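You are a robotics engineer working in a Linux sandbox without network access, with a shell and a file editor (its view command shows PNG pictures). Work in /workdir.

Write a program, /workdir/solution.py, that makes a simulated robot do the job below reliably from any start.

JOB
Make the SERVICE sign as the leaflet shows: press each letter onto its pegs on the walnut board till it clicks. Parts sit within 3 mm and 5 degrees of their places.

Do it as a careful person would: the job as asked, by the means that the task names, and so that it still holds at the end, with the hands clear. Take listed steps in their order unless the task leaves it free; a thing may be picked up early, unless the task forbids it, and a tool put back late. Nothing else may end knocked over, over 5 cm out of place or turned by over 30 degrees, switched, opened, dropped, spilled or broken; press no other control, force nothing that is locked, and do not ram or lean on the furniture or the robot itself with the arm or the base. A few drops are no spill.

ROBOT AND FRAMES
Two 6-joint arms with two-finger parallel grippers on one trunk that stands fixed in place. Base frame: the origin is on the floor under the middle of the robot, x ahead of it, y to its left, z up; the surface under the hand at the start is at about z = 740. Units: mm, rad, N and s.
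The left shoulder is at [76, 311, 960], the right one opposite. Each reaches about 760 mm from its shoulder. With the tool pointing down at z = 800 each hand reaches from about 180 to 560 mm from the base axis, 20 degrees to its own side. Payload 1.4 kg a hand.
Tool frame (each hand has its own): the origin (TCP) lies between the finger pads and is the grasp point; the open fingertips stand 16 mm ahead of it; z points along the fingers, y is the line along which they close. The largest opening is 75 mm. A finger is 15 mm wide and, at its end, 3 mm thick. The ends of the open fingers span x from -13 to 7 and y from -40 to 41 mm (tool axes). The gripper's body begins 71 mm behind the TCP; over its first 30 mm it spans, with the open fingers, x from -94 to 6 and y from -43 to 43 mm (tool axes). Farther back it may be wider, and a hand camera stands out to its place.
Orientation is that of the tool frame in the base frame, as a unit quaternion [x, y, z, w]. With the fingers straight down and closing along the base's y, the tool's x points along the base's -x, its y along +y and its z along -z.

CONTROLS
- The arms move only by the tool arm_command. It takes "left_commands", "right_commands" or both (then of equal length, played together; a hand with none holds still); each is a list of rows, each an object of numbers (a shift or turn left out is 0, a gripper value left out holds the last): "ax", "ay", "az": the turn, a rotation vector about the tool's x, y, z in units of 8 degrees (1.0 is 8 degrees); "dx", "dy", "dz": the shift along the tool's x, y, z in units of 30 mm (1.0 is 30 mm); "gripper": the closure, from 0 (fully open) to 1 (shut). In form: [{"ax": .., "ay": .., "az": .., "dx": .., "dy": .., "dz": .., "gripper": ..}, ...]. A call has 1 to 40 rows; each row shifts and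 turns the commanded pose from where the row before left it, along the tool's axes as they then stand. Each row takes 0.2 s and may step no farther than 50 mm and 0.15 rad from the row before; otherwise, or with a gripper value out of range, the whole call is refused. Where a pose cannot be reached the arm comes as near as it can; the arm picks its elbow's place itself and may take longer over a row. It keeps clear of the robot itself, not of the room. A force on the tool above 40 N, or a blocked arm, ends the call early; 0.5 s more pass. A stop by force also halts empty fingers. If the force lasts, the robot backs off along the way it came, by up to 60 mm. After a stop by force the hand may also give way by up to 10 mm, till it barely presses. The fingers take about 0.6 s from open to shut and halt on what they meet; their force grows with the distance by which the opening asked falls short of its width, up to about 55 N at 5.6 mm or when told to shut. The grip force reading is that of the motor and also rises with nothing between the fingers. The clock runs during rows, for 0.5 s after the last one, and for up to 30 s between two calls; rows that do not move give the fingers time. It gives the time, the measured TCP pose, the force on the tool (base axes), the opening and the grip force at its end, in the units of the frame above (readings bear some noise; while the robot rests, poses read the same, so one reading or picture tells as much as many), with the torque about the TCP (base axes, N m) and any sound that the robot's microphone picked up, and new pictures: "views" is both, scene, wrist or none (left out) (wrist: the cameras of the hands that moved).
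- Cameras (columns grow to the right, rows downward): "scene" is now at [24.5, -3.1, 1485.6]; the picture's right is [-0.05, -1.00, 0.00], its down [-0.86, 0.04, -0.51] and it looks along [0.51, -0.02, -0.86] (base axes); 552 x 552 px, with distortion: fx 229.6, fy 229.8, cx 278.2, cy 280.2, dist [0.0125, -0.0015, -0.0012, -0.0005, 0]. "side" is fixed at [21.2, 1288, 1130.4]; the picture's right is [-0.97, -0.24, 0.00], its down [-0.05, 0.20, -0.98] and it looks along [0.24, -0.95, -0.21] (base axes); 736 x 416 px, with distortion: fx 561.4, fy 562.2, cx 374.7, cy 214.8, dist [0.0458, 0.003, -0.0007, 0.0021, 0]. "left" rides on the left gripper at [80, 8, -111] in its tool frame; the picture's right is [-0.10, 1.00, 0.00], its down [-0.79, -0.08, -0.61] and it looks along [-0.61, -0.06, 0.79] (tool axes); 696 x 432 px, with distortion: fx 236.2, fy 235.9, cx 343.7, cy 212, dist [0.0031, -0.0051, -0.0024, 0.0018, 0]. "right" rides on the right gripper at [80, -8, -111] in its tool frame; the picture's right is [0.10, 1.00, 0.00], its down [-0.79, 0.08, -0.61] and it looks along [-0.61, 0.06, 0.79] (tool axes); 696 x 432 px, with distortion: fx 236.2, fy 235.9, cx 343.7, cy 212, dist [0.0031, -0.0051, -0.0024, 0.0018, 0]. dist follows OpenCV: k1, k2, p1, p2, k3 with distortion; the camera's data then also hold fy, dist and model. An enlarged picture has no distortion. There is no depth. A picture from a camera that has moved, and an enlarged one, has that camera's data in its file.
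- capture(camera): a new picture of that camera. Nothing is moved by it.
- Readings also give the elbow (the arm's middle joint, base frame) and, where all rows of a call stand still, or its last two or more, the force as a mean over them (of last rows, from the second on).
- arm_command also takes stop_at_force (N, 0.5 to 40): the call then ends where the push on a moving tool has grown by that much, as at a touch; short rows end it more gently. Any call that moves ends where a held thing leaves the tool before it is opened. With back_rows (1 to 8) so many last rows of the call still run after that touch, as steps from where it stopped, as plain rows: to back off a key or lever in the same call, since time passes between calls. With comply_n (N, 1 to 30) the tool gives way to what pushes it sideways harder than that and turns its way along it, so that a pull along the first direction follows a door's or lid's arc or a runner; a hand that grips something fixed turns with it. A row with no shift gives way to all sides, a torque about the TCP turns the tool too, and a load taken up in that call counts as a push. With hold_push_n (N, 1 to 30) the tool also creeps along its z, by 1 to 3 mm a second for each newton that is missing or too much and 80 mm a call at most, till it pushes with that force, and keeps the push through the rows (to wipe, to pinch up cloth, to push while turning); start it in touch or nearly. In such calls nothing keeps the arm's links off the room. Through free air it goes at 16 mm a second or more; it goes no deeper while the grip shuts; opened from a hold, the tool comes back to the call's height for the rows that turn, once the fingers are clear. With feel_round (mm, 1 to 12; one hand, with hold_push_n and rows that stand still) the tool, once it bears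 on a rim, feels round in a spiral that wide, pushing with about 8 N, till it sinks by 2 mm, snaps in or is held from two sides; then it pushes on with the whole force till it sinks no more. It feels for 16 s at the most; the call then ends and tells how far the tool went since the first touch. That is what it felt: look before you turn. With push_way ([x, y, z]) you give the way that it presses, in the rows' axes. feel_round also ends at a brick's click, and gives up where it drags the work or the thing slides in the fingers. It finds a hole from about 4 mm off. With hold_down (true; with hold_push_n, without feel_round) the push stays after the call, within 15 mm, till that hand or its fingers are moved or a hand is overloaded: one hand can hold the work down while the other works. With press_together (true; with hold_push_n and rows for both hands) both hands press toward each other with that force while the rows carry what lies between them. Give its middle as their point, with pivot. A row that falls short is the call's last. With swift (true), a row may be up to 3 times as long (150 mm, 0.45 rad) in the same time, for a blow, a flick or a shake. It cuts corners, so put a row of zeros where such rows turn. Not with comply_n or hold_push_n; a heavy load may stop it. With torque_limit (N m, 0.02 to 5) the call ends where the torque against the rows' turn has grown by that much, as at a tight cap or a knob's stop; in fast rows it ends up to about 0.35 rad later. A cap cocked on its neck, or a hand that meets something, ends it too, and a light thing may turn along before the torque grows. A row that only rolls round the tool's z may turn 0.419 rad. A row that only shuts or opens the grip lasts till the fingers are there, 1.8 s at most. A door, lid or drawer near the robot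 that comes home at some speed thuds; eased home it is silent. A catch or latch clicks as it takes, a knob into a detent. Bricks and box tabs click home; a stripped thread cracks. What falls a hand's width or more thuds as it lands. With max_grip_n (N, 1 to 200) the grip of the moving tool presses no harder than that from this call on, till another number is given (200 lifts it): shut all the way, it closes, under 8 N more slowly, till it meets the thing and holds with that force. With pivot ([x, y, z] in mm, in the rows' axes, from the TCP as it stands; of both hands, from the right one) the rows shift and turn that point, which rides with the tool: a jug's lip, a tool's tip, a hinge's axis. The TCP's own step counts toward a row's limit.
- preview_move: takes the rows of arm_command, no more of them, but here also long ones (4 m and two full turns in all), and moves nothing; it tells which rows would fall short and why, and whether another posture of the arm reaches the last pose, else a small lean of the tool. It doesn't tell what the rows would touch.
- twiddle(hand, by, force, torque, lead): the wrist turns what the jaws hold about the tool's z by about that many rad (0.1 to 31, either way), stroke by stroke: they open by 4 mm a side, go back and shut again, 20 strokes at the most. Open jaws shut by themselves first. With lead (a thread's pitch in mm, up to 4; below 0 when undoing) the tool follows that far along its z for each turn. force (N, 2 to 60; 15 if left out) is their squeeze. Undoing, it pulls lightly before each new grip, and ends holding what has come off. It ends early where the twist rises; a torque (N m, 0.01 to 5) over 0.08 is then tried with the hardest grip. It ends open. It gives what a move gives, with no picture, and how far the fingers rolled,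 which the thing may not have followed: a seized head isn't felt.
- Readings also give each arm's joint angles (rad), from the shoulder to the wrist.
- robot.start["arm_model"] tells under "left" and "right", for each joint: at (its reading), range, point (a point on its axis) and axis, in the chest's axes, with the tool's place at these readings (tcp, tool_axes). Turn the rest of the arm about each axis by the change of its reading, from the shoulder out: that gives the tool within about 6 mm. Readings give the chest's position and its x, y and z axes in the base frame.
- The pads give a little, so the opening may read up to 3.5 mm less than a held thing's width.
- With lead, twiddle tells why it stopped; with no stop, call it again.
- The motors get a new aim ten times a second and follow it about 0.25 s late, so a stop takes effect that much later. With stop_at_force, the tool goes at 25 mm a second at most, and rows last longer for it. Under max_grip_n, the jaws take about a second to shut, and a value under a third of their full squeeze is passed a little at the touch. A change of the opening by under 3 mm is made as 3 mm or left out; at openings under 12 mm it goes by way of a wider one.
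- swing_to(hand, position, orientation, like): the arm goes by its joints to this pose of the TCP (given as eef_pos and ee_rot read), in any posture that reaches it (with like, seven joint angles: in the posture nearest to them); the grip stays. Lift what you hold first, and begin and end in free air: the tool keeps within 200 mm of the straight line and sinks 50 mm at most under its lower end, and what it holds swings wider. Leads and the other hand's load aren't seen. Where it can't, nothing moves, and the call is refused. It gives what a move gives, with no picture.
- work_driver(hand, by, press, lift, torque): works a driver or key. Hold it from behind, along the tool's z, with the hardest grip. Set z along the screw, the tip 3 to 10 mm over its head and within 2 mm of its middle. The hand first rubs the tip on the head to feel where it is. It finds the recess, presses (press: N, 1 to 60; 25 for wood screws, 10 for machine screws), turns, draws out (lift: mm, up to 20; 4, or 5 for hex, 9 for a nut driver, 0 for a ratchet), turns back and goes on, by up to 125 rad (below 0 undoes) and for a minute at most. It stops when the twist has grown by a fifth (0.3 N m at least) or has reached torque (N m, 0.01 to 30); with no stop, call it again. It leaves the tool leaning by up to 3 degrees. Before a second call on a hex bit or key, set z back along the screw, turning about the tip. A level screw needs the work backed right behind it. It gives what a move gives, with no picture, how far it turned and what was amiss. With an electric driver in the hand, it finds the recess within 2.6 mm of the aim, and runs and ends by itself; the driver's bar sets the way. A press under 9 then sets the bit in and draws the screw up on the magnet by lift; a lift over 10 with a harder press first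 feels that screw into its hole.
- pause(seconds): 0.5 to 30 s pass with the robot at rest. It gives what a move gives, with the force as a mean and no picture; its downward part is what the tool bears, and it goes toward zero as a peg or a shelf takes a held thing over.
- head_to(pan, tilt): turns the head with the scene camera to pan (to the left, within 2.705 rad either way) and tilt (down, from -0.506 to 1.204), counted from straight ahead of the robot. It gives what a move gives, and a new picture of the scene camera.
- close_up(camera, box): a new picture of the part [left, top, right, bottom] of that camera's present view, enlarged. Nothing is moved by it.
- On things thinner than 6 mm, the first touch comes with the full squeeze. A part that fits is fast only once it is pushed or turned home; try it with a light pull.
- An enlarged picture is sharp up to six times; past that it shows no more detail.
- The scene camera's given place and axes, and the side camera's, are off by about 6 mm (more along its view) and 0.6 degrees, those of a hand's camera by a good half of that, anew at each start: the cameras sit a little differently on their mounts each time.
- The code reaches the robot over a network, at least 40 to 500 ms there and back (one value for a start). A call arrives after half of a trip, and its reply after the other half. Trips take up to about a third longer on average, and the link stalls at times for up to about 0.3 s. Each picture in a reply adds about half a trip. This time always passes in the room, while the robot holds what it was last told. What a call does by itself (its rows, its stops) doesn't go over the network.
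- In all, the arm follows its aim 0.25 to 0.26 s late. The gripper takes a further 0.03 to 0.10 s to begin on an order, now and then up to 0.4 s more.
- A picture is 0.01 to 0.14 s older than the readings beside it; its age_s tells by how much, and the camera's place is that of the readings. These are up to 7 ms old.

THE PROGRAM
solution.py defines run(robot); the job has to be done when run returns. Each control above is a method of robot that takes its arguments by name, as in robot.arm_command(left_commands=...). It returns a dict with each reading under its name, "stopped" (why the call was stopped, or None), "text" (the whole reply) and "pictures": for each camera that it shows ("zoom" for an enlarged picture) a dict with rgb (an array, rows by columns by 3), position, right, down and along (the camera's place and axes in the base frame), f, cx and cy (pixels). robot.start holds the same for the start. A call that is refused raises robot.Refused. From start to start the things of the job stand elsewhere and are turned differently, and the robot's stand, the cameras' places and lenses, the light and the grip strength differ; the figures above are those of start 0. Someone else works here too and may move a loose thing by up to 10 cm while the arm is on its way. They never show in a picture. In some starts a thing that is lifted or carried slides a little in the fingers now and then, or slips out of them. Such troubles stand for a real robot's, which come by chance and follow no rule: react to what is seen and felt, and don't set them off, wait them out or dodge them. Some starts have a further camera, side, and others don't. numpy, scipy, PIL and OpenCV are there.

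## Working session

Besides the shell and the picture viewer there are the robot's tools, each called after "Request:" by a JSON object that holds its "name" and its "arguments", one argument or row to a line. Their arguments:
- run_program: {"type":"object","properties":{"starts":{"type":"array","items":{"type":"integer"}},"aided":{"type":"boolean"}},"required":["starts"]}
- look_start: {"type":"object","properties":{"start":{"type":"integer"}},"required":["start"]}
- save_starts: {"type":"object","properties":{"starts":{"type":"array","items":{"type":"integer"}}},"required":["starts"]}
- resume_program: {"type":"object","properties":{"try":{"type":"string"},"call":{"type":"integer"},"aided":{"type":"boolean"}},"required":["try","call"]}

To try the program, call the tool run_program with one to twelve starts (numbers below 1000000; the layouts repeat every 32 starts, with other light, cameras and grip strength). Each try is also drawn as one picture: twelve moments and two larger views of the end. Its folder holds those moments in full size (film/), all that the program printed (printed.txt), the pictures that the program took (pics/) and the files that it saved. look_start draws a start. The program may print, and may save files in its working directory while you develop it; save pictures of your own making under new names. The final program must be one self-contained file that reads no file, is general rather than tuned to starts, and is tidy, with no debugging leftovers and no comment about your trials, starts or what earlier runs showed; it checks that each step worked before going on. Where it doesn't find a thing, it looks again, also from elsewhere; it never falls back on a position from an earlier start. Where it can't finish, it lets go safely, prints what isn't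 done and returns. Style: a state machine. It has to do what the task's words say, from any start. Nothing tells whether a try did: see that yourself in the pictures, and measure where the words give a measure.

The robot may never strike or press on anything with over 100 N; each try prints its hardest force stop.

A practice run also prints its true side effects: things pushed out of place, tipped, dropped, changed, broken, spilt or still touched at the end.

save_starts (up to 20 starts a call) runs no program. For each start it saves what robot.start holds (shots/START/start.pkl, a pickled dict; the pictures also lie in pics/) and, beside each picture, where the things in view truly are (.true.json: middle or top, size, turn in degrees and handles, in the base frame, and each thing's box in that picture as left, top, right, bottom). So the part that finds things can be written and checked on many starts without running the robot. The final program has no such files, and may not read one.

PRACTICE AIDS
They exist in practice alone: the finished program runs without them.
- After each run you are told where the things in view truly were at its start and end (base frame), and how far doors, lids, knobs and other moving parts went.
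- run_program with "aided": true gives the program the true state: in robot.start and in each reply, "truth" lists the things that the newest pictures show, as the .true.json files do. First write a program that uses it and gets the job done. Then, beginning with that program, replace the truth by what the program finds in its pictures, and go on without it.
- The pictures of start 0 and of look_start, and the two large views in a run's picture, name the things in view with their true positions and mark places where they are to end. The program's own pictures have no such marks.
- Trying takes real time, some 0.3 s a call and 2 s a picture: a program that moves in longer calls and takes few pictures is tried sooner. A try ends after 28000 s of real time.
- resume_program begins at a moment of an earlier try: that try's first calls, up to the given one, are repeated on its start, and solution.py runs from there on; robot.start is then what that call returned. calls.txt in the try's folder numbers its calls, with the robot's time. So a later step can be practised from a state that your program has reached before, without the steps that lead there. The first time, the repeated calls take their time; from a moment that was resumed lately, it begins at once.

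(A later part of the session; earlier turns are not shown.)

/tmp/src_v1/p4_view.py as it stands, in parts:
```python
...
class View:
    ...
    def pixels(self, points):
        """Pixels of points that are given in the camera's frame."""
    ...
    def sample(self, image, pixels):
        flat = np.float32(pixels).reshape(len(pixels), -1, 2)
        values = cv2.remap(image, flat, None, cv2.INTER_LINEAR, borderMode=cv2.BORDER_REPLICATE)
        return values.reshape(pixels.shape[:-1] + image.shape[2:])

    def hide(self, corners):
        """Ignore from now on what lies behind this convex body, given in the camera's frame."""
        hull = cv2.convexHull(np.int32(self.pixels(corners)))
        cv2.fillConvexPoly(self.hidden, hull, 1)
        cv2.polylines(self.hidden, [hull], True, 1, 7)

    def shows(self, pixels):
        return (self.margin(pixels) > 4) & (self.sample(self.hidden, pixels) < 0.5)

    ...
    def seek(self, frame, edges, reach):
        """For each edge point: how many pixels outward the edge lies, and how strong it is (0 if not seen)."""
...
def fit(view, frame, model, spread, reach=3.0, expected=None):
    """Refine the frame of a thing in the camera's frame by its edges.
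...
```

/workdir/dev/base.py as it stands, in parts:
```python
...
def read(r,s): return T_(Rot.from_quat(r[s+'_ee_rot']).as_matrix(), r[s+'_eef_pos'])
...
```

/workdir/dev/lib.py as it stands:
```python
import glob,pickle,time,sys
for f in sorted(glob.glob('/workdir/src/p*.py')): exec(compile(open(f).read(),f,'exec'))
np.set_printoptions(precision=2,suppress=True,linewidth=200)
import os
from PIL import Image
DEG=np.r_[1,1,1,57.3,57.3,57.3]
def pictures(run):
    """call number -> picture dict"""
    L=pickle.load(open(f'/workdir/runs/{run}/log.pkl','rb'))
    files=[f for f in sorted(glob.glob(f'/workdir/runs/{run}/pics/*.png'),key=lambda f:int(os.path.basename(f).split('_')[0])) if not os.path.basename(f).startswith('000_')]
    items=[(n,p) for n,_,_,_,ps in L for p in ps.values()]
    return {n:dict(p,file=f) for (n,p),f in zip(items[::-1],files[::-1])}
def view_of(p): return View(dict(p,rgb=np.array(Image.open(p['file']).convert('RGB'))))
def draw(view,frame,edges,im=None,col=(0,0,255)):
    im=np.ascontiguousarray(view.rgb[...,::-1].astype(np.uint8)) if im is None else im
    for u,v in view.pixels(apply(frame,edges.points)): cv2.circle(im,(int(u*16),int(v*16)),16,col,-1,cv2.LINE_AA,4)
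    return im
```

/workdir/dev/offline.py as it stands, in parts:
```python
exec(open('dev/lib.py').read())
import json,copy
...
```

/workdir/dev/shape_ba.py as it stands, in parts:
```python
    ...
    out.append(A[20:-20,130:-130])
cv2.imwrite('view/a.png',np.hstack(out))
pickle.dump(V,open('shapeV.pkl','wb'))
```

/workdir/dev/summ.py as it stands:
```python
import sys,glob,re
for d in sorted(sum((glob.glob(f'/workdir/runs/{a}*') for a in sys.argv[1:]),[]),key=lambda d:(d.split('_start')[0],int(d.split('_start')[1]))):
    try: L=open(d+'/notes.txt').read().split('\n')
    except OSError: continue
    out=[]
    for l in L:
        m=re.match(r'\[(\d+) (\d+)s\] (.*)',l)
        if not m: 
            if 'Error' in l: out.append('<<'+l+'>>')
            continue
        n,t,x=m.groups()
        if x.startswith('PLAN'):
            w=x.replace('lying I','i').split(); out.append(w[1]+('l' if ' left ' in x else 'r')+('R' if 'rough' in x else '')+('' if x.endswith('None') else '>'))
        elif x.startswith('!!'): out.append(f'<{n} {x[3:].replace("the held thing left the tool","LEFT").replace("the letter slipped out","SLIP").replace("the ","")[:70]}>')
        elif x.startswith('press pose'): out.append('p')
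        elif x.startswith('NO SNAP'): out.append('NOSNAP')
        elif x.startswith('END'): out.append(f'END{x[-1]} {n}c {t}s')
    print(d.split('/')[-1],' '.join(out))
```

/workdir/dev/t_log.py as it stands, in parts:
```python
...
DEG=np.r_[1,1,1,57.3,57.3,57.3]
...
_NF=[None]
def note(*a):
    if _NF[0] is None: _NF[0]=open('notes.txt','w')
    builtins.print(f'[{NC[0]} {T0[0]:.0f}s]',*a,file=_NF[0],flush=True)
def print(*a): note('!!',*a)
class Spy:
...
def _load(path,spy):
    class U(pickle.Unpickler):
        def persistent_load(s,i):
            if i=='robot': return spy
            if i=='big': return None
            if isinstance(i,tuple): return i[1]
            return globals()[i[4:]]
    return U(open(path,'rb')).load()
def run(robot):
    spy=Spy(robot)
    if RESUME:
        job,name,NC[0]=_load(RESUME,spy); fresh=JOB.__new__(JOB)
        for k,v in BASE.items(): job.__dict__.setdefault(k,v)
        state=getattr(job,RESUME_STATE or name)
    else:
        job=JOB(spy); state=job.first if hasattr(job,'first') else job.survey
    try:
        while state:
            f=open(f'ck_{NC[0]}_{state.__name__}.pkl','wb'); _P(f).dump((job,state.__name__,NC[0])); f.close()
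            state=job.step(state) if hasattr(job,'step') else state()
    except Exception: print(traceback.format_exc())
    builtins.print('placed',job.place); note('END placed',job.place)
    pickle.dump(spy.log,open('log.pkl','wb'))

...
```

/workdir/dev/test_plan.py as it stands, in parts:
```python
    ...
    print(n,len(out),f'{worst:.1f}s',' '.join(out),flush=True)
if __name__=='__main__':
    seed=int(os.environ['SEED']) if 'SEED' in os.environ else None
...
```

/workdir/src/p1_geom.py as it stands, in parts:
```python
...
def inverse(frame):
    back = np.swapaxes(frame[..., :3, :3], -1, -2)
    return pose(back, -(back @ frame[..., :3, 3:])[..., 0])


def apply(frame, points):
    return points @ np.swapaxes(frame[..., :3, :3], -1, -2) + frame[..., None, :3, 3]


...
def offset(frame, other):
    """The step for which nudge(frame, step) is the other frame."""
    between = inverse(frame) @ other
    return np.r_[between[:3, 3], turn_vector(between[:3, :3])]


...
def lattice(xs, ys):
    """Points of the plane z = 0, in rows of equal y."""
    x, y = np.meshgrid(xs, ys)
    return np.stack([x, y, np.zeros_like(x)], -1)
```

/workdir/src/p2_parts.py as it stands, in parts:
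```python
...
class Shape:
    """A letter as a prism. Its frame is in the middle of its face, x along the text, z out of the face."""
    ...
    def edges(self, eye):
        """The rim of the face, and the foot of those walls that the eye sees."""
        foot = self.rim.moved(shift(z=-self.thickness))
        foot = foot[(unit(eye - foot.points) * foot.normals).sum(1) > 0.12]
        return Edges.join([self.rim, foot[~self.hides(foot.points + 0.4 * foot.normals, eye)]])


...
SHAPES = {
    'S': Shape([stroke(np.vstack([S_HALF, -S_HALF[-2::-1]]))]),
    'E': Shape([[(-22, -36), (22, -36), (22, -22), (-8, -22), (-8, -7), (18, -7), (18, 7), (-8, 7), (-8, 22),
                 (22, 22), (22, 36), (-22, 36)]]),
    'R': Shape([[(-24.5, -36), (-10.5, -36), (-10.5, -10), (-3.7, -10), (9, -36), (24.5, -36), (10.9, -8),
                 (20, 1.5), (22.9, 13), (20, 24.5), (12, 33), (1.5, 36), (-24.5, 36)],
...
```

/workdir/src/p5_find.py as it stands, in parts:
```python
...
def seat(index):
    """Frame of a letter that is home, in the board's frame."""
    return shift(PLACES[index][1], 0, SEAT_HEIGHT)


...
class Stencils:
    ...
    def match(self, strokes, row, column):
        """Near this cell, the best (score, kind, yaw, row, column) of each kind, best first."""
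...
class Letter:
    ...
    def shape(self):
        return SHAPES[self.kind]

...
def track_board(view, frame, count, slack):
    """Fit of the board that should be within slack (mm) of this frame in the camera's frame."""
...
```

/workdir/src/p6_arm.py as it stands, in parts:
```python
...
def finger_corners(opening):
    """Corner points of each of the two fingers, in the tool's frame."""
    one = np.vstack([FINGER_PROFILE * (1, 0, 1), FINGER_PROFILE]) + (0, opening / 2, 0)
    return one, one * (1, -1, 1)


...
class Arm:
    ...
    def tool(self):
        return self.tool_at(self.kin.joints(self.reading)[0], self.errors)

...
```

Request:
{"name": "run_program", "arguments": {
  "starts": [0,1,2,4]
}}

```text
start 0: the program ran to its end; ended at 998 s after 852 calls; force stops 0; side effects: none; picture: runs/023_start0/film.png
truly, at the start (base frame, mm): letter s middle [567.0, 363.0, 749.0], turned -164.0 degrees; letter e middle [455.0, 261.0, 749.0], turned 5.0 degrees; letter r middle [570.0, -74.0, 749.0], turned 17.0 degrees; letter v middle [283.0, -292.0, 749.0], turned -13.0 degrees; letter i middle [214.0, 344.0, 747.0], turned -93.0 degrees; letter c middle [346.0, 279.0, 749.0], turned 119.0 degrees; letter e middle [541.0, -487.0, 749.0], turned 8.0 degrees; letter f middle [412.0, -392.0, 749.0], turned -96.0 degrees; letter l middle [565.0, 130.0, 749.0], turned -95.0 degrees
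truly, at the end (base frame, mm): letter s middle [432.0, 107.0, 772.0], turned -90.0 degrees; letter e middle [432.0, 44.0, 772.0], turned -90.0 degrees; letter r middle [432.0, -19.0, 772.0], turned -91.0 degrees; letter v middle [432.0, -88.0, 772.0], turned -91.0 degrees; letter i middle [432.0, -139.0, 772.0], turned -91.0 degrees; letter c middle [432.0, -187.0, 772.0], turned -90.0 degrees; letter e middle [432.0, -249.0, 772.0], turned -90.0 degrees; letter f middle [412.0, -392.0, 749.0], turned -96.0 degrees
placed 7

start 1: the program ran to its end; ended at 954 s after 577 calls; force stops 0; side effects: none; picture: runs/023_start1/film.png
truly, at the start (base frame, mm): letter s middle [589.0, -81.0, 749.0], turned 102.0 degrees; letter e middle [352.0, 163.0, 749.0], turned -84.0 degrees; letter r middle [409.0, -602.0, 749.0], turned -110.0 degrees; letter v middle [579.0, -279.0, 749.0], turned -111.0 degrees; letter i middle [289.0, -118.0, 747.0], turned 108.0 degrees; letter c middle [518.0, 339.0, 749.0], turned -101.0 degrees; letter e middle [318.0, -209.0, 749.0], turned 100.0 degrees; letter f middle [412.0, -492.0, 749.0], turned -96.0 degrees; letter l middle [565.0, 30.0, 749.0], turned -95.0 degrees
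truly, at the end (base frame, mm): letter s middle [432.0, 7.0, 772.0], turned -91.0 degrees; letter e middle [432.0, -56.0, 772.0], turned -90.0 degrees; letter r middle [432.0, -119.0, 772.0], turned -90.0 degrees; letter v middle [432.0, -188.0, 772.0], turned -90.0 degrees; letter i middle [432.0, -239.0, 772.0], turned 90.0 degrees; letter c middle [432.0, -286.0, 772.0], turned -90.0 degrees; letter e middle [432.0, -349.0, 772.0], turned -90.0 degrees; letter f middle [412.0, -492.0, 749.0], turned -96.0 degrees
placed 7

start 2: the program ran to its end; ended at 932 s after 657 calls; force stops 0; side effects: none; picture: runs/023_start2/film.png
truly, at the start (base frame, mm): letter s middle [252.0, 208.0, 749.0], turned 173.0 degrees; letter e middle [317.0, 104.0, 749.0], turned 100.0 degrees; letter r middle [563.0, -269.0, 749.0], turned -59.0 degrees; letter v middle [681.0, -401.0, 749.0], turned 46.0 degrees; letter i middle [705.0, 225.0, 747.0], turned 105.0 degrees; letter c middle [518.0, 453.0, 749.0], turned 71.0 degrees; letter e middle [395.0, -430.0, 749.0], turned 40.0 degrees; letter f middle [412.0, -342.0, 749.0], turned -96.0 degrees; letter l middle [565.0, 180.0, 749.0], turned -95.0 degrees
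truly, at the end (base frame, mm): letter s middle [432.0, 157.0, 772.0], turned -90.0 degrees; letter e middle [432.0, 94.0, 772.0], turned -90.0 degrees; letter r middle [432.0, 31.0, 772.0], turned -90.0 degrees; letter v middle [432.0, -38.0, 772.0], turned -90.0 degrees; letter i middle [432.0, -89.0, 772.0], turned 90.0 degrees; letter c middle [432.0, -137.0, 772.0], turned -90.0 degrees; letter e middle [432.0, -199.0, 772.0], turned -90.0 degrees; letter f middle [412.0, -342.0, 749.0], turned -96.0 degrees
placed 7

start 4: the program ran to its end; ended at 1207 s after 648 calls; force stops 0; side effects: none; picture: runs/023_start4/film.png
truly, at the start (base frame, mm): letter s middle [671.0, -66.0, 749.0], turned -16.0 degrees; letter e middle [318.0, -85.0, 749.0], turned 175.0 degrees; letter r middle [652.0, -174.0, 749.0], turned -29.0 degrees; letter v middle [287.0, -505.0, 749.0], turned -55.0 degrees; letter i middle [619.0, 379.0, 747.0], turned -125.0 degrees; letter c middle [495.0, 301.0, 749.0], turned -111.0 degrees; letter e middle [357.0, -337.0, 749.0], turned 144.0 degrees; letter l middle [615.0, 80.0, 749.0], turned -95.0 degrees; letter f middle [462.0, -442.0, 749.0], turned -96.0 degrees
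truly, at the end (base frame, mm): letter s middle [482.0, 57.0, 772.0], turned 90.0 degrees; letter e middle [482.0, -6.0, 772.0], turned -90.0 degrees; letter r middle [482.0, -69.0, 772.0], turned -90.0 degrees; letter v middle [482.0, -138.0, 772.0], turned -90.0 degrees; letter i middle [619.0, 379.0, 747.0], turned -125.0 degrees; letter c middle [495.0, 301.0, 749.0], turned -111.0 degrees; letter e middle [357.0, -337.0, 749.0], turned 144.0 degrees; letter f middle [462.0, -442.0, 749.0], turned -96.0 degrees
placed 4
```

```bash
cd /workdir; python3 dev/summ.py 023
```

```text
023_start0 Sl p El p Rl> Rl p Vr Vr Vr Vr Vr Vr <460 insert: V does not go onto its pegs> Vr Vr p il> il Il> Ir p Cl> Cr p Er> Er p END7 852c 998s
023_start1 Sr> Sl p El p Rr p Vr p ir <295 grasp: fingers did not close on lying I> il> il <340 grasp: fingers do not get down beside lying I> il Il> Ir p Cl> Cr p Er> Er p END7 577c 954s
023_start2 Sl p El> <65 approach: E is not where it was> El> El p Rr p Vr> <210 grasp: fingers do not get down beside V> Vr> Vr <268 align: V and board are not both seen> Vr p il> il <370 grasp: fingers do not get down beside lying I> il Il <417 insert: I does not go onto its pegs> Ir Ir Ir p Cl> Cr p Er> Er p END7 657c 932s
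023_start4 SrR> Sl <59 approach: S is not where it was> Sl p El p Rr> Rr p Vr <288 insert: V does not go onto its pegs> Vr p Il> <387 grasp: fingers did not close on I> Il> <407 grasp: fingers did not close on I> Il> <427 grasp: fingers did not close on I> Il> <447 grasp: fingers did not close on lying I> Il> <456 approach: I is not where it was> Il> <465 approach: I is not where it was> Il> <474 approach: I is not where it was> Il> <483 approach: I is not where it was> Il> <492 approach: I is not where it was> Il> <515 grasp: fingers did not close on I> Il> <525 grasp: I is not where it was> Il> <534 approach: I is not where it was> Il> <543 approach: I is not where it was> Il> <552 approach: I is not where it was> Il> <561 approach: I is not where it was> Il> <570 approach: I is not where it was> Il> <579 approach: I is not where it was> Il> <588 approach: I is not where it was> Il> <597 approach: I is not where it was> Il> <606 approach: I is not where it was> Il> <615 approach: I is not where it was> Il> <624 approach: I is not where it was> Il> <633 approach: I is not where it was> Il> <642 approach: I is not where it was> END4 648c 1207s
```

```bash
cd /workdir; awk '/^\[(36[0-9]|37[0-9]|38[0-9]|39[0-9]|44[0-9]|45[0-9]) /' runs/023_start4/notes.txt | grep -v "sink\|travel" | cut -c1-260; grep survey runs/023_start4/notes.txt | head -3 | cut -c1-400
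```

```text
[367 491s]    press 12.0 [ 507.43 -141.42  796.33] [ 1.   0.6 14.2]
[368 493s]    press 16.0 [ 506.92 -141.93  795.64] [-1.4 -0.1 18. ]
[369 494s]    >> None ['heard: snap']
[369 494s]    press 20.0 [ 506.11 -141.84  794.72] [ 0.1  1.9 23.4]
[373 499s] letter V 0.93 0.93 [ 0.22 -0.17 -1.78 -0.24  0.05  0.14]
[373 499s] board 0.94 [ 0.19 -0.16 -0.74 -0.05  0.04  0.1 ]
[373 499s] INSPECT V [ 0.28 -0.77  1.91 -1.71  0.27  0.22] True
[373 499s] PLAN I [593.91 352.97 793.64] 2.3 left Grip(x=0, y=0, degrees=0, width=14, style='snug', gap=9.0) False 20 (array([310.,  60.]), 45)
[376 514s] letter I 0.68 0.85 [24.34 17.67 -3.38 -4.8   0.01 -3.01]
[376 514s] letter lying I 0.93 0.98 [ 25.18 -25.64 -38.59  -5.1   12.73  -3.64]
[376 514s] letter I 0.59 0.98 [23.75  9.01 -0.99 11.04  8.03 -1.94]
[376 514s] letter lying I 0.93 0.98 [ 25.18 -25.67 -38.64  -5.13  12.78  -3.65]
[376 514s] holes [190.27 125.9  188.14 192.07 195.39  73.47]
[378 518s] letter I 0.62 0.83 [ 5.76 -1.16 -8.33 -1.37  0.15  0.03]
[378 518s] letter lying I 0.91 0.98 [  4.01 -38.57 -38.29  -0.78  13.31  -0.14]
[378 518s] letter I 0.63 0.98 [ 5.89 -0.45 -7.33 11.7  10.71  1.27]
[378 518s] letter lying I 0.91 0.98 [  4.06 -37.96 -37.7   -0.59  14.6   -0.14]
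[385 527s] shut 0.0 39.2 [ 0.04  0.43 -0.86 -0.09  0.04 -0.01]
[387 530s] !! grasp: the fingers did not close on the I
[392 537s] survey [ 490.55 -123.66  760.7 ] [('lying I', [627.0, 374.0, 754.0]), ('C', [503.0, 295.0, 759.0]), ('L', [623.0, 76.0, 759.0]), ('F', [471.0, -446.0, 759.0]), ('E', [365.0, -340.0, 759.0]), ('I', [594.0, 353.0, 793.0])]
[392 537s] PLAN I [594.13 353.08 793.4 ] 2.69 left Grip(x=0, y=0, degrees=0, width=14, style='snug', gap=9.0) False 28 (array([310.,  60.]), 45)
[394 546s] letter I 0.7 0.86 [23.8  19.63 -7.39 -4.9   0.05 -2.97]
[394 546s] letter lying I 0.65 0.86 [ 22.68  -1.42 -17.72  -2.92  10.34  -3.07]
[394 546s] letter I 0.61 0.98 [23.21 11.35 -4.97  9.04  9.26 -2.03]
[394 546s] letter lying I 0.93 0.98 [ 24.37 -25.83 -38.46  -5.16  12.88  -3.62]
[394 546s] holes [207.61 138.95 205.16 209.06 210.09  76.02]
[397 552s] letter I 0.63 0.83 [ 6.86 -6.08 -7.75 -1.17 11.22  0.09]
[397 552s] letter lying I 0.81 0.98 [  4.88 -31.21 -27.52   1.69  12.56   0.38]
[397 552s] letter I 0.63 0.98 [ 6.84  1.65 -7.85  9.72 11.43  1.31]
[397 552s] letter lying I 0.91 0.98 [  5.06 -40.23 -34.48  -0.68  13.58   0.07]
[445 629s] shut 18.1 58.3 [-0.78  0.26 -0.07 -0.14 -0.19  0.13]
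[447 633s] !! grasp: the fingers did not close on the lying I
[453 641s] survey [ 490.55 -123.66  760.7 ] [('C', [503.0, 295.0, 759.0]), ('lying I', [628.0, 375.0, 754.0]), ('L', [623.0, 76.0, 759.0]), ('E', [365.0, -340.0, 759.0]), ('F', [471.0, -446.0, 759.0]), ('I', [596.0, 354.0, 792.0])]
[453 641s] PLAN I [595.6  354.32 791.91] 3.77 left Grip(x=0, y=0, degrees=90, width=72, style='tight', gap=9.0) True -12 (array([310.,  60.]), 45)
[456 654s] letter I 0.09 0.01 [11.18 -0.68 -1.59 -0.03  0.84 -3.15]
[456 654s] letter lying I 0.09 0.04 [ 8.64 -0.62  0.93 -0.05 -1.06 -4.01]
[456 654s] letter I 0.11 -0.14 [14.81 -1.27 -2.41 -0.23  7.62 -4.81]
[456 654s] letter lying I 0.08 -0.18 [11.71 -0.86 -1.95 -0.17  7.4  -3.99]
[456 654s] !! approach: the I is not where it was
[6 12s] survey [ 490.55 -123.66  760.7 ] [('C', [503.0, 295.0, 759.0]), ('lying I', [627.0, 374.0, 754.0]), ('S', [680.0, -70.0, 759.0]), ('V', [295.0, -507.0, 759.0]), ('R', [661.0, -178.0, 759.0]), ('L', [623.0, 76.0, 759.0]), ('F', [471.0, -446.0, 759.0]), ('E', [365.0, -340.0, 759.0]), ('E', [326.0, -89.0, 759.0])]
[64 135s] survey [ 490.55 -123.66  760.7 ] [('lying I', [627.0, 374.0, 754.0]), ('C', [503.0, 295.0, 759.0]), ('V', [295.0, -507.0, 759.0]), ('S', [351.0, 216.0, 759.0]), ('R', [661.0, -178.0, 759.0]), ('L', [623.0, 76.0, 759.0]), ('F', [471.0, -446.0, 759.0]), ('E', [365.0, -340.0, 759.0]), ('E', [327.0, -89.0, 759.0]), ('I', [594.0, 353.0, 794.0])]
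[392 537s] survey [ 490.55 -123.66  760.7 ] [('lying I', [627.0, 374.0, 754.0]), ('C', [503.0, 295.0, 759.0]), ('L', [623.0, 76.0, 759.0]), ('F', [471.0, -446.0, 759.0]), ('E', [365.0, -340.0, 759.0]), ('I', [594.0, 353.0, 793.0])]
```

View /workdir/runs/023_start0/film.png

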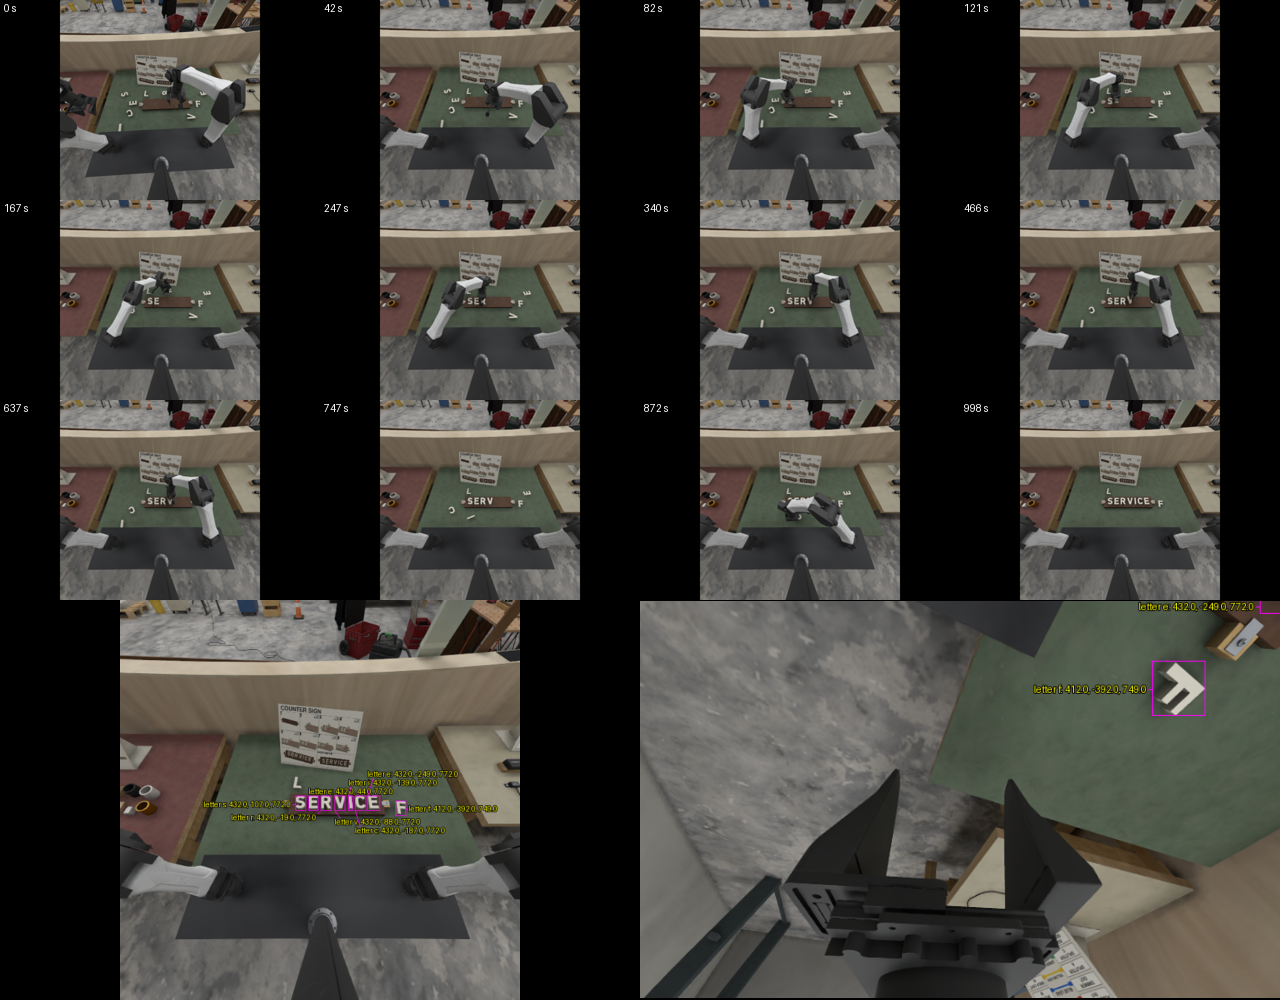

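```bash
cd /workdir; awk '/PLAN V/{c++} c>=1&&c<=4' runs/023_start0/notes.txt | grep -v "travel\|board" | cut -c1-200 | awk '/sink/{s=s" "$0; n++; last=$0; next} {if(n){print last " (x" n ")"; n=0} print}' | head -70
```

```text
[182 252s] PLAN V [ 289.58 -295.72  759.  ] 1.0 right Grip(x=16.8, y=24, degrees=-14.7, width=14, style='snug', gap=4.5) True 0 None
[185 268s] letter V 0.9 0.97 [-2.3  -0.69  2.67 -4.03 -0.43  0.21]
[189 271s] letter V 0.95 0.94 [-0.23 -1.57 -0.44 -0.88 -0.01 -0.22]
[204 284s]    sink [-1.81  0.01 -0.66] [-0.5 -0.3  0.4] (x9)
[205 286s] shut 13.4 55.2 [ 0.98  1.53  0.93 -0.46  0.54 -0.12]
[208 291s] held 0.9 0.76 [ 0.13 -1.73  0.01 -0.39  0.23  0.76]
[208 291s]   letter vs home [ 2.93  0.35 37.04 -2.18 -0.59  1.13]
[210 293s] held 0.9 0.8 [-0.01 -0.12  0.61  0.1  -1.41 -0.02]
[210 293s]   letter vs home [-1.3  -1.4  12.06 -0.93 -1.35 -0.25]
[227 308s]    sink [-0.84 -0.14  3.68] [ 0.2 -1.5  4.2] (x13)
[230 310s] letter V 0.95 0.88 [ 0.23 -0.84  2.76 -2.82  0.15 -0.26]
[230 310s] INSPECT V [-0.03 -1.03  4.24 -2.88  0.24 -0.22] False
[230 310s] PLAN V [437.3  -91.22 785.24] 1.01 right Grip(x=16.8, y=24, degrees=-14.7, width=14, style='snug', gap=4.5) True 0 None
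[232 312s] letter V 0.94 0.94 [ 0.67 -0.76  1.07 -1.51 -0.06 -0.13]
[234 314s] letter V 0.95 0.92 [-1.08  0.33 -0.77  0.67  0.05  0.07]
[251 330s]    sink [-0.94 -0.39 -1.11] [ 0.8 -0.1 -0.3] (x11)
[252 331s] shut 13.4 55.5 [ 0.98 -0.67  1.89  0.11  0.16  0.14]
[255 333s] held 0.9 0.76 [ 0.29 -0.35 -0.78  0.74  0.56  0.09]
[255 333s]   letter vs home [ 2.55 -0.98 32.82  0.29  0.85 -0.25]
[260 337s] held 0.9 0.79 [ 0.02 -0.11  0.52  0.17 -1.46  0.04]
[260 337s]   letter vs home [-2.11 -1.19 13.01  0.15 -1.57  0.33]
[271 347s]    sink [-0.54  0.13  3.47] [-2.8 -1.4  3.3] (x9)
[274 350s] letter V 0.95 0.89 [-0.81 -0.98  3.32 -2.72  0.08  0.11]
[274 350s] INSPECT V [-0.04 -0.77  4.31 -2.86  0.17  0.05] False
[274 350s] PLAN V [437.56 -91.21 785.31] 1.01 right Grip(x=16.8, y=24, degrees=-14.7, width=14, style='snug', gap=4.5) True 0 None
[276 352s] letter V 0.94 0.94 [-0.03 -0.08  1.09 -1.09  0.02 -0.08]
[279 355s] letter V 0.95 0.91 [ 0.47  0.16 -1.18  0.33 -0.05 -0.05]
[288 364s]    sink [-0.15  0.36 -0.88] [-0.5 -0.2  0.2] (x8)
[289 365s] shut 13.4 55.1 [ 0.03  0.48  0.88 -0.16 -0.04  0.04]
[292 367s] held 0.9 0.76 [ 0.17 -0.53 -1.35  0.86 -0.02 -0.21]
[292 367s]   letter vs home [ 2.25 -2.34 32.35  0.07  0.19 -0.2 ]
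[295 370s] held 0.9 0.8 [ 0.01 -0.13  0.49 -0.08 -0.85  0.  ]
[295 370s]   letter vs home [-0.38  1.06 14.17  0.13 -0.89 -0.14]
[304 378s]    sink [-0.77  0.32  4.11] [0.1 0.  3.6] (x7)
[307 381s] letter V 0.95 0.87 [ 1.27 -0.41  4.05 -3.12  0.21 -0.08]
[307 381s] INSPECT V [-0.17 -1.05  4.28 -2.96  0.18  0.08] False
[307 381s] PLAN V [437.29 -91.09 785.28] 1.01 right Grip(x=16.8, y=24, degrees=-14.7, width=14, style='snug', gap=4.5) True 0 None
[309 383s] letter V 0.95 0.94 [-0.33 -0.57  0.77 -1.09 -0.08  0.06]
[312 386s] letter V 0.95 0.92 [ 0.79  0.51 -1.19  0.37  0.2  -0.09]
[320 394s]    sink [0.12 0.41 0.94] [0.2 0.4 1.4] (x7)
[321 395s] shut 13.4 55.3 [ 0.28  0.44  0.77 -0.21  0.1   0.08]
[324 397s] held 0.9 0.77 [ 0.   -0.48  0.5   0.65  0.63 -0.63]
[324 397s]   letter vs home [ 3.31 -0.33 34.4  -0.21  0.64 -0.91]
[328 401s] held 0.9 0.81 [ 0.03 -0.14  0.68  0.04 -1.54  0.05]
[328 401s]   letter vs home [-0.68 -1.   12.24  0.22 -1.53  0.11]
[340 411s]    sink [-0.29  0.21  3.86] [0.3 0.2 3.1] (x9)
[343 414s] letter V 0.95 0.89 [ 0.78 -0.34  3.26 -2.96  0.16 -0.38]
[343 414s] INSPECT V [-0.1  -1.2   4.4  -2.98  0.2  -0.17] False
```

```bash
cd /workdir; cat > dev/reshape.py <<'E'
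exec(open('dev/lib.py').read())
import re
exec(open('dev/t_log.py').read().split('def run(')[0].replace('def note','def _note').replace('def print','def _print'))
def note(*a): pass
def load_job(run,call):
    f=max((f for f in glob.glob(f'runs/{run}/ck_*.pkl') if int(f.split('ck_')[1].split('_')[0])<=call),key=lambda f:(int(f.split('ck_')[1].split('_')[0]),os.path.getmtime(f)))
    return _load(f,None)
JOB=Job
def seated_views(run):
    P=pictures(run)
    for l in open(f'runs/{run}/notes.txt'):
        m=re.match(r'\[(\d+) \d+s\] INSPECT (\w).*True',l)
        if not m: continue
        n=int(m.group(1)); job,name,_=_load(f'runs/{run}/ck_{n-1}_inspect.pkl',None)
        arm=job.arm; v=view_of(P[n]); v.pose=arm.tool@arm.mount
        for finger in finger_corners(arm.opening): v.hide(apply(inverse(arm.mount),finger))
        keep=v.hidden.copy(); shape=SHAPES[m.group(2)]
        v.hide(apply(inverse(v.pose)@job.goal,shape.corners))
        b=track_board(v,inverse(v.pose)@job.board,job.place,8); v.hidden=keep
        yield m.group(2),v,b.frame@seat(job.place),b.share,P[n]['file']
if __name__=='__main__':
    data={}
    for run in [d.split('/')[-1] for a in sys.argv[1:] for d in glob.glob(f'runs/{a}*')]:
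        for kind,v,F,share,f in seated_views(run):
            g=lattice(np.arange(-34,34,0.125),np.arange(42,-42,-0.125)); px=v.pixels(apply(F,g))
            data.setdefault(kind,[]).append((v.sample(v.rgb,px),v.shows(px),F,v,share))
    tiles=[]
    for kind,items in data.items():
        ims=np.array([i[0]/np.percentile(i[0][i[1]],90) for i in items]); w=np.array([i[1] for i in items])[...,None]
        im=np.uint8(np.clip((ims*w).sum(0)/np.maximum(w.sum(0),1)*220,0,255))[...,::-1].copy()
        for x,y,_ in SHAPES[kind].rim.points: cv2.circle(im,(int((x+34)*8*16),int((42-y)*8*16)),24,(0,0,255),-1,cv2.LINE_AA,4)
        tiles.append(im); print(kind,len(items),[round(i[4],2) for i in items])
    cv2.imwrite('view/shapes.png',np.vstack([np.hstack(tiles[:3]),np.hstack(tiles[3:6])]))
E
python3 dev/reshape.py 023
```

```text
S 4 [np.float64(0.9), np.float64(0.9), np.float64(0.93), np.float64(0.81)]
E 7 [np.float64(0.92), np.float64(0.75), np.float64(0.85), np.float64(0.91), np.float64(0.93), np.float64(0.83), np.float64(0.9)]
R 4 [np.float64(0.89), np.float64(0.89), np.float64(0.87), np.float64(0.87)]
V 4 [np.float64(0.77), np.float64(0.79), np.float64(0.98), np.float64(0.94)]
I 3 [np.float64(0.68), np.float64(0.78), np.float64(0.94)]
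C 3 [np.float64(0.75), np.float64(0.83), np.float64(0.87)]
```

View /workdir/view/shapes.png

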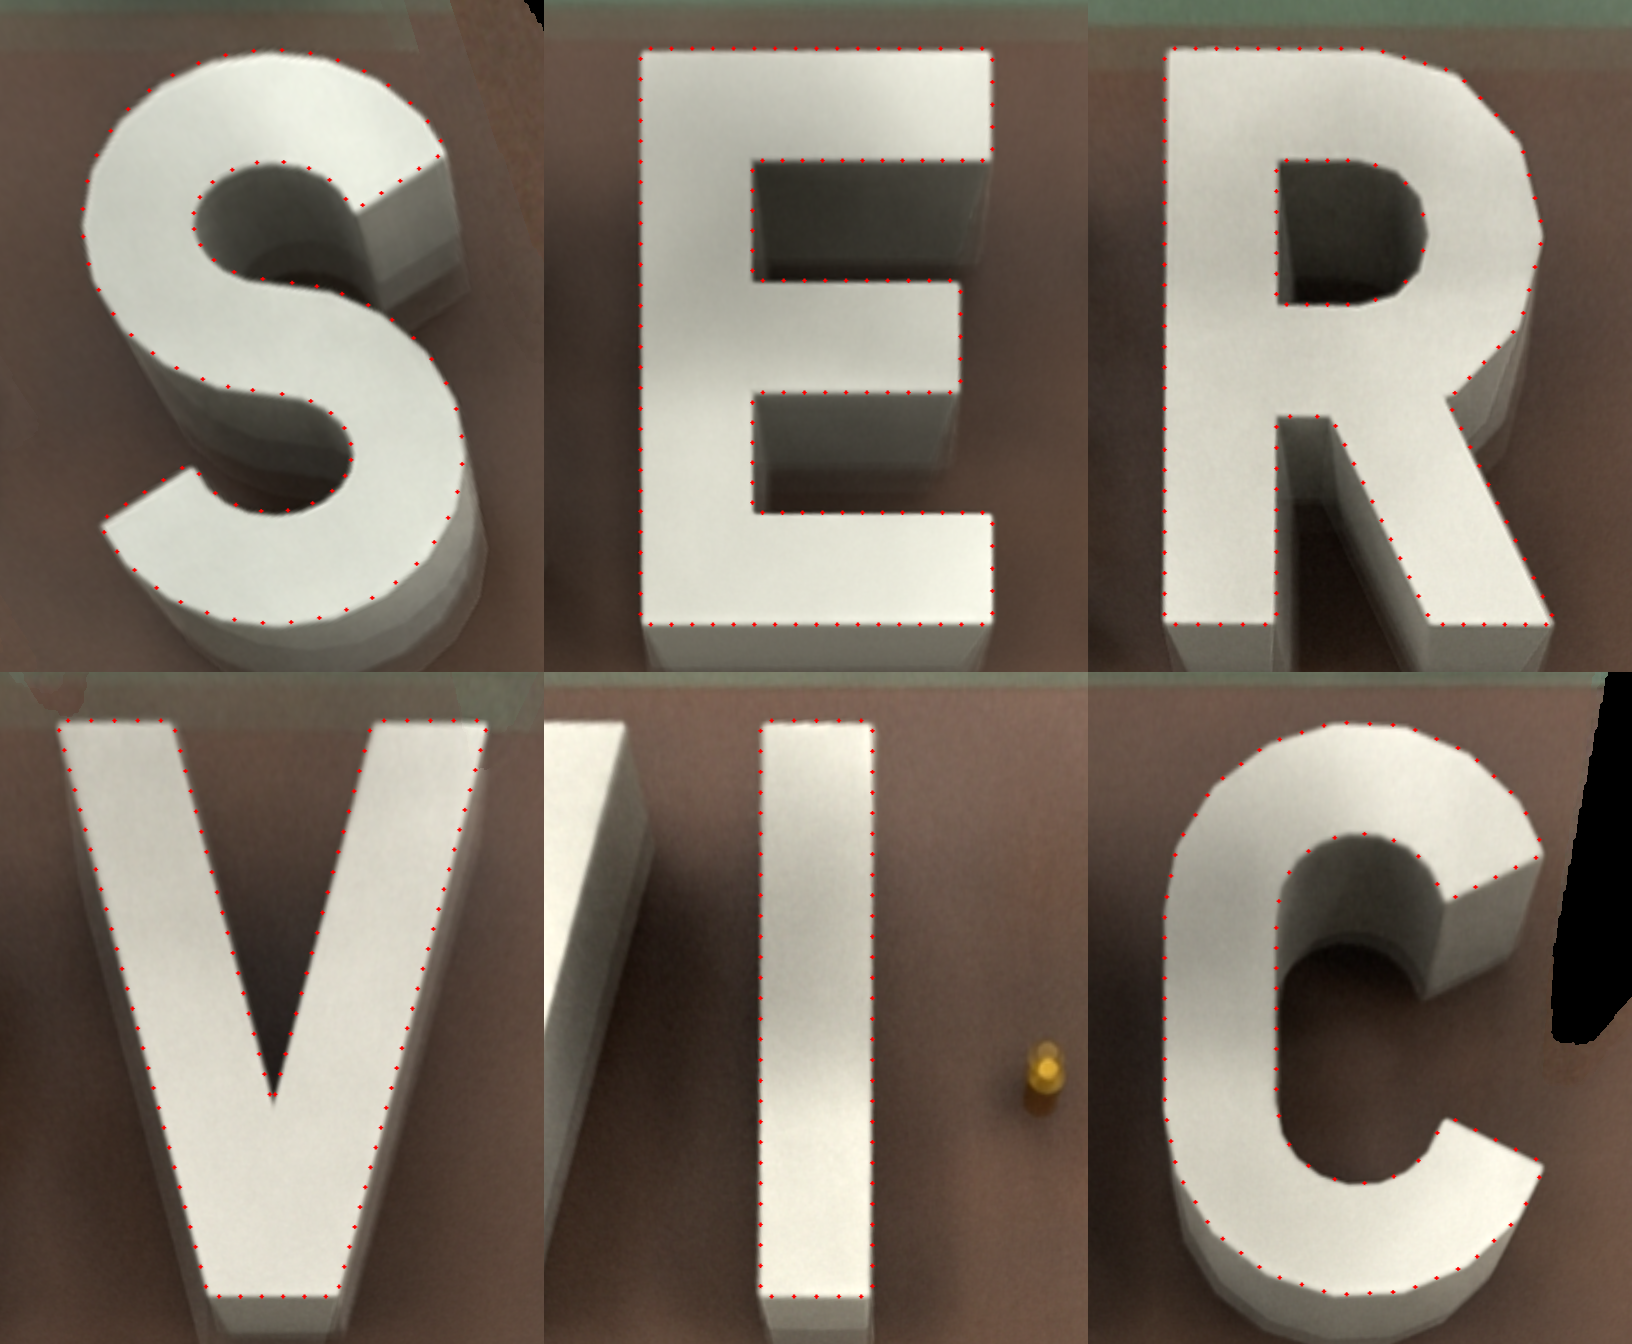

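```bash
cd /workdir; cat > dev/reshape2.py <<'E'
__name__='x'
exec(open('dev/reshape.py').read())
data={}
for run in [d.split('/')[-1] for a in sys.argv[1:] for d in glob.glob(f'runs/{a}*')]:
    for kind,v,F,share,f in seated_views(run):
        sh=SHAPES[kind]; rim=sh.rim
        r=fit(v,F,sh.edges,(20,20,2,.04,.04,.3),2.0); r2=fit(v,F,lambda eye:rim,(20,20,2,.04,.04,.3),2.0)
        print(run,kind,offset(F,r.frame)*DEG,offset(F,r2.frame)*DEG)
        G=fit(v,F,lambda eye:rim,(20,20,.01,1e-4,1e-4,.3),2.0).frame
        px,ac,found,st=v.seek(G,rim,3)
        scale=((v.pixels(apply(G,rim.points+rim.normals))-px)*ac).sum(1)
        data.setdefault(kind,[]).append(np.where((st>0.03)&v.shows(px),found/scale,np.nan))
for kind in 'VEIR':
    m=np.nanmedian(data[kind],0); rim=SHAPES[kind].rim
    cut=np.flatnonzero(np.abs(np.diff(rim.tangents,axis=0)).sum(1)>1e-6)+1
    for idx in np.split(np.arange(len(m)),cut):
        if len(idx)>3: h=len(idx)//2; print(kind,rim.points[idx[0],:2].round(),rim.points[idx[-1],:2].round(),round(np.nanmean(m[idx[:h]]),2),round(np.nanmean(m[idx[h:]]),2))
E
python3 dev/reshape2.py 023 2>&1 | grep -v Warn
```

```text
023_start0 S [-0.14  0.43 -1.02  0.44  0.18  0.38] [ 0.01  0.09 -0.65  0.18  0.13  0.41]
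023_start0 E [-0.11  0.41 -0.92  0.44 -0.26  0.22] [-0.1   0.26 -0.71  0.01  0.    0.25]
023_start0 R [ 0.09  0.3  -0.68  0.12  0.3  -0.77] [ 0.09  0.3  -0.68  0.09  0.29 -0.78]
023_start0 V [ 0.43 -0.88  1.71 -1.31  0.41 -0.48] [ 0.44 -0.91  1.77 -1.35  0.31 -0.47]
023_start0 I [ 0.08 -0.98  1.23 -0.79  0.03 -0.72] [ 0.09 -0.99  1.23 -0.8   0.03 -0.72]
023_start0 C [-0.2  -0.3  -0.07  0.38 -0.07 -0.05] [-0.22 -0.61  0.46 -0.05  0.05 -0.25]
023_start0 E [ 0.05  0.04 -0.29  0.35 -0.3   0.07] [ 0.13 -0.29  0.2  -0.14 -0.07  0.17]
023_start1 S [-0.1  -0.08 -0.68  0.58  0.1  -0.48] [ 0.01 -0.36 -0.26  0.22  0.08 -0.47]
023_start1 E [ 0.02  0.54 -0.91  0.38 -0.04  0.07] [ 0.03 -0.03 -0.2  -0.11  0.18  0.17]
023_start1 R [ 0.    0.24 -0.44  0.12  0.16 -0.24] [ 0.01  0.17 -0.35  0.06 -0.01 -0.25]
023_start1 V [-0.03 -0.96  0.91 -0.66  0.12 -0.12] [-0.03 -0.96  0.91 -0.66  0.12 -0.12]
023_start1 I [-0.01 -0.45  0.39 -0.51 -0.02  0.19] [-0.   -0.54  0.55 -0.61 -0.02  0.21]
023_start1 C [-0.03 -0.12 -0.1   0.23 -0.13  0.23] [-0.05 -0.34  0.29 -0.1  -0.08  0.12]
023_start1 E [-0.01  0.19 -0.44  0.35 -0.4  -0.16] [ 0.07 -0.09 -0.02 -0.15 -0.22 -0.08]
023_start2 S [ 0.09 -0.05 -0.45  0.28  0.28 -0.05] [ 0.18 -0.2  -0.1  -0.15  0.16 -0.05]
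023_start2 E [-0.03  0.35 -0.81  0.42 -0.01  0.18] [-0.03  0.08 -0.35 -0.08  0.11  0.19]
023_start2 R [-0.08  0.39 -0.49  0.11  0.03 -0.01] [-0.05  0.18 -0.3   0.   -0.02 -0.02]
023_start2 V [ 0.19 -1.47  3.42 -2.81  0.28  0.38] [ 0.19 -1.47  3.42 -2.81  0.28  0.38]
023_start2 I [-0.08  0.15 -0.39 -0.15  0.52 -0.45] [-0.06 -0.16  0.36 -0.8  -0.05 -0.42]
023_start2 C [-0.06 -0.01 -0.22  0.2  -0.08 -0.37] [-0.05 -0.22  0.2  -0.18  0.03 -0.45]
023_start2 E [ 0.13  0.11 -0.43  0.36 -0.13  0.09] [ 0.23 -0.18  0.04 -0.14  0.02  0.17]
023_start4 S [ 0.05 -0.32 -0.27  0.47  0.28 -0.24] [ 0.24 -0.72  0.37 -0.01  0.18 -0.15]
023_start4 E [-0.09  0.39 -0.76  0.26  0.01  0.15] [-0.07 -0.15 -0.08 -0.13  0.11  0.22]
023_start4 R [-0.14  0.13 -0.33  0.13  0.15 -0.2 ] [-0.11 -0.03 -0.11 -0.01  0.01 -0.18]
023_start4 V [ 0.27 -0.76  1.88 -1.66  0.27  0.21] [ 0.27 -0.76  1.88 -1.66  0.27  0.21]
V [ -7. -36.] [  7. -36.] -0.24 -0.25
V [  8. -35.] [27. 35.] 0.07 0.11
V [26. 36.] [14. 36.] 0.05 0.05
V [12. 35.] [  0. -11.] -0.0 0.12
V [ -0. -11.] [-12.  35.] 0.12 -0.02
V [-14.  36.] [-26.  36.] 0.09 0.12
V [-27.  35.] [ -8. -35.] 0.2 0.16
E [-21. -36.] [ 21. -36.] -0.04 -0.05
E [ 22. -35.] [ 22. -23.] -0.0 -0.02
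E [ 21. -22.] [ -7. -22.] -0.0 0.02
E [ -8. -21.] [-8. -8.] -0.01 0.03
E [-7. -7.] [17. -7.] 0.03 0.02
E [18. -6.] [18.  6.] -0.04 -0.01
E [17.  7.] [-7.  7.] -0.03 -0.02
E [-8.  8.] [-8. 21.] -0.02 0.04
E [-7. 22.] [21. 22.] -0.04 0.02
E [22. 23.] [22. 35.] -0.07 -0.04
E [21. 36.] [-21.  36.] -0.14 -0.14
E [-22.  35.] [-22. -35.] -0.01 -0.01
I [ -6. -36.] [  6. -36.] 0.0 -0.01
I [  7. -35.] [ 7. 35.] 0.06 0.02
I [ 6. 36.] [-6. 36.] -0.21 -0.23
I [-7. 35.] [ -7. -35.] 0.02 0.04
R [-23. -36.] [-12. -36.] -0.04 -0.06
R [-10. -35.] [-10. -11.] 0.06 0.05
R [ -3. -11.] [  8. -35.] 0.06 0.06
R [ 10. -36.] [ 23. -36.] -0.1 -0.1
R [ 24. -35.] [11. -9.] -0.01 -0.07
R [12. -7.] [19.  1.] -0.04 -0.08
R [20.  3.] [23. 12.] 0.16 0.02
R [23. 14.] [20. 23.] -0.19 -0.19
R [19. 26.] [13. 32.] -0.16 -0.16
R [11. 33.] [ 3. 36.] -0.08 -0.07
R [ 0. 36.] [-23.  36.] -0.1 -0.09
R [-24.  35.] [-24. -35.] -0.02 -0.02
R [-10.   5.] [-10.  21.] 0.03 0.07
R [-9. 22.] [-2. 22.] 0.04 0.01
R [-2.  4.] [-9.  4.] 0.14 0.05
```

```bash
cd /workdir; cat > dev/reshape3.py <<'E'
__name__='x'
exec(open('dev/reshape.py').read())
V=[(v,F) for run in [d.split('/')[-1] for d in glob.glob('runs/023*')] for kind,v,F,share,f in seated_views(run) if kind=='V']
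for b,o,i,a in [(8,27,12.5,-12),(8.15,27.1,12.5,-11.4),(8.3,27,12.5,-11.4),(8.5,27,12.5,-11.5),(8.5,27,12.5,-12),(8.3,27,12.5,-12),(8.3,27,12.5,-11)]:
    sh=Shape([[(-b, -36), (b, -36), (o, 36), (i, 36), (0, a), (-i, 36), (-o, 36)]])
    R=[fit(v,F,sh.edges,(20,20,2,.04,.04,.3),2.0) for v,F in V]
    print(b,o,i,a,np.array([offset(F,r.frame)*DEG for (v,F),r in zip(V,R)])[:,1:4].ravel(),np.sqrt(np.diag(np.linalg.inv(R[0].information)))*DEG)
v,F=V[0]; cv2.imwrite('view/a.png',draw(v,F,SHAPES['V'].edges(inverse(F)[:3,3])))
E
python3 dev/reshape3.py
```

```text
8 27 12.5 -12 [-0.88  1.71 -1.31 -0.96  0.91 -0.66 -1.47  3.42 -2.81 -0.76  1.88 -1.66] [0.02 0.07 0.16 0.14 0.15 0.04]
8.15 27.1 12.5 -11.4 [-0.35  0.59 -0.52 -0.17 -0.11 -0.07 -0.95  2.17 -1.94 -0.19  0.43 -0.58] [0.03 0.08 0.18 0.16 0.2  0.04]
8.3 27 12.5 -11.4 [ 0.   -0.12  0.03  0.1  -0.45  0.11 -0.79  1.81 -1.69  0.07 -0.2  -0.07] [0.03 0.09 0.2  0.17 0.24 0.05]
8.5 27 12.5 -11.5 [ 0.22 -0.57  0.35  0.57 -1.05  0.5  -0.18  0.39 -0.64  0.17 -0.44  0.1 ] [0.03 0.06 0.15 0.13 0.22 0.08]
8.5 27 12.5 -12 [ 0.22 -0.55  0.35  0.53 -0.97  0.46 -0.34  0.81 -0.96  0.18 -0.44  0.1 ] [0.03 0.06 0.16 0.14 0.22 0.08]
8.3 27 12.5 -12 [ 0.01 -0.1   0.06  0.08 -0.4   0.1  -0.78  1.83 -1.7   0.06 -0.13 -0.09] [0.03 0.09 0.19 0.18 0.26 0.05]
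8.3 27 12.5 -11 [ 0.02 -0.2   0.06  0.1  -0.44  0.11 -0.82  1.87 -1.73  0.08 -0.27 -0.03] [0.03 0.09 0.21 0.17 0.27 0.06]
```

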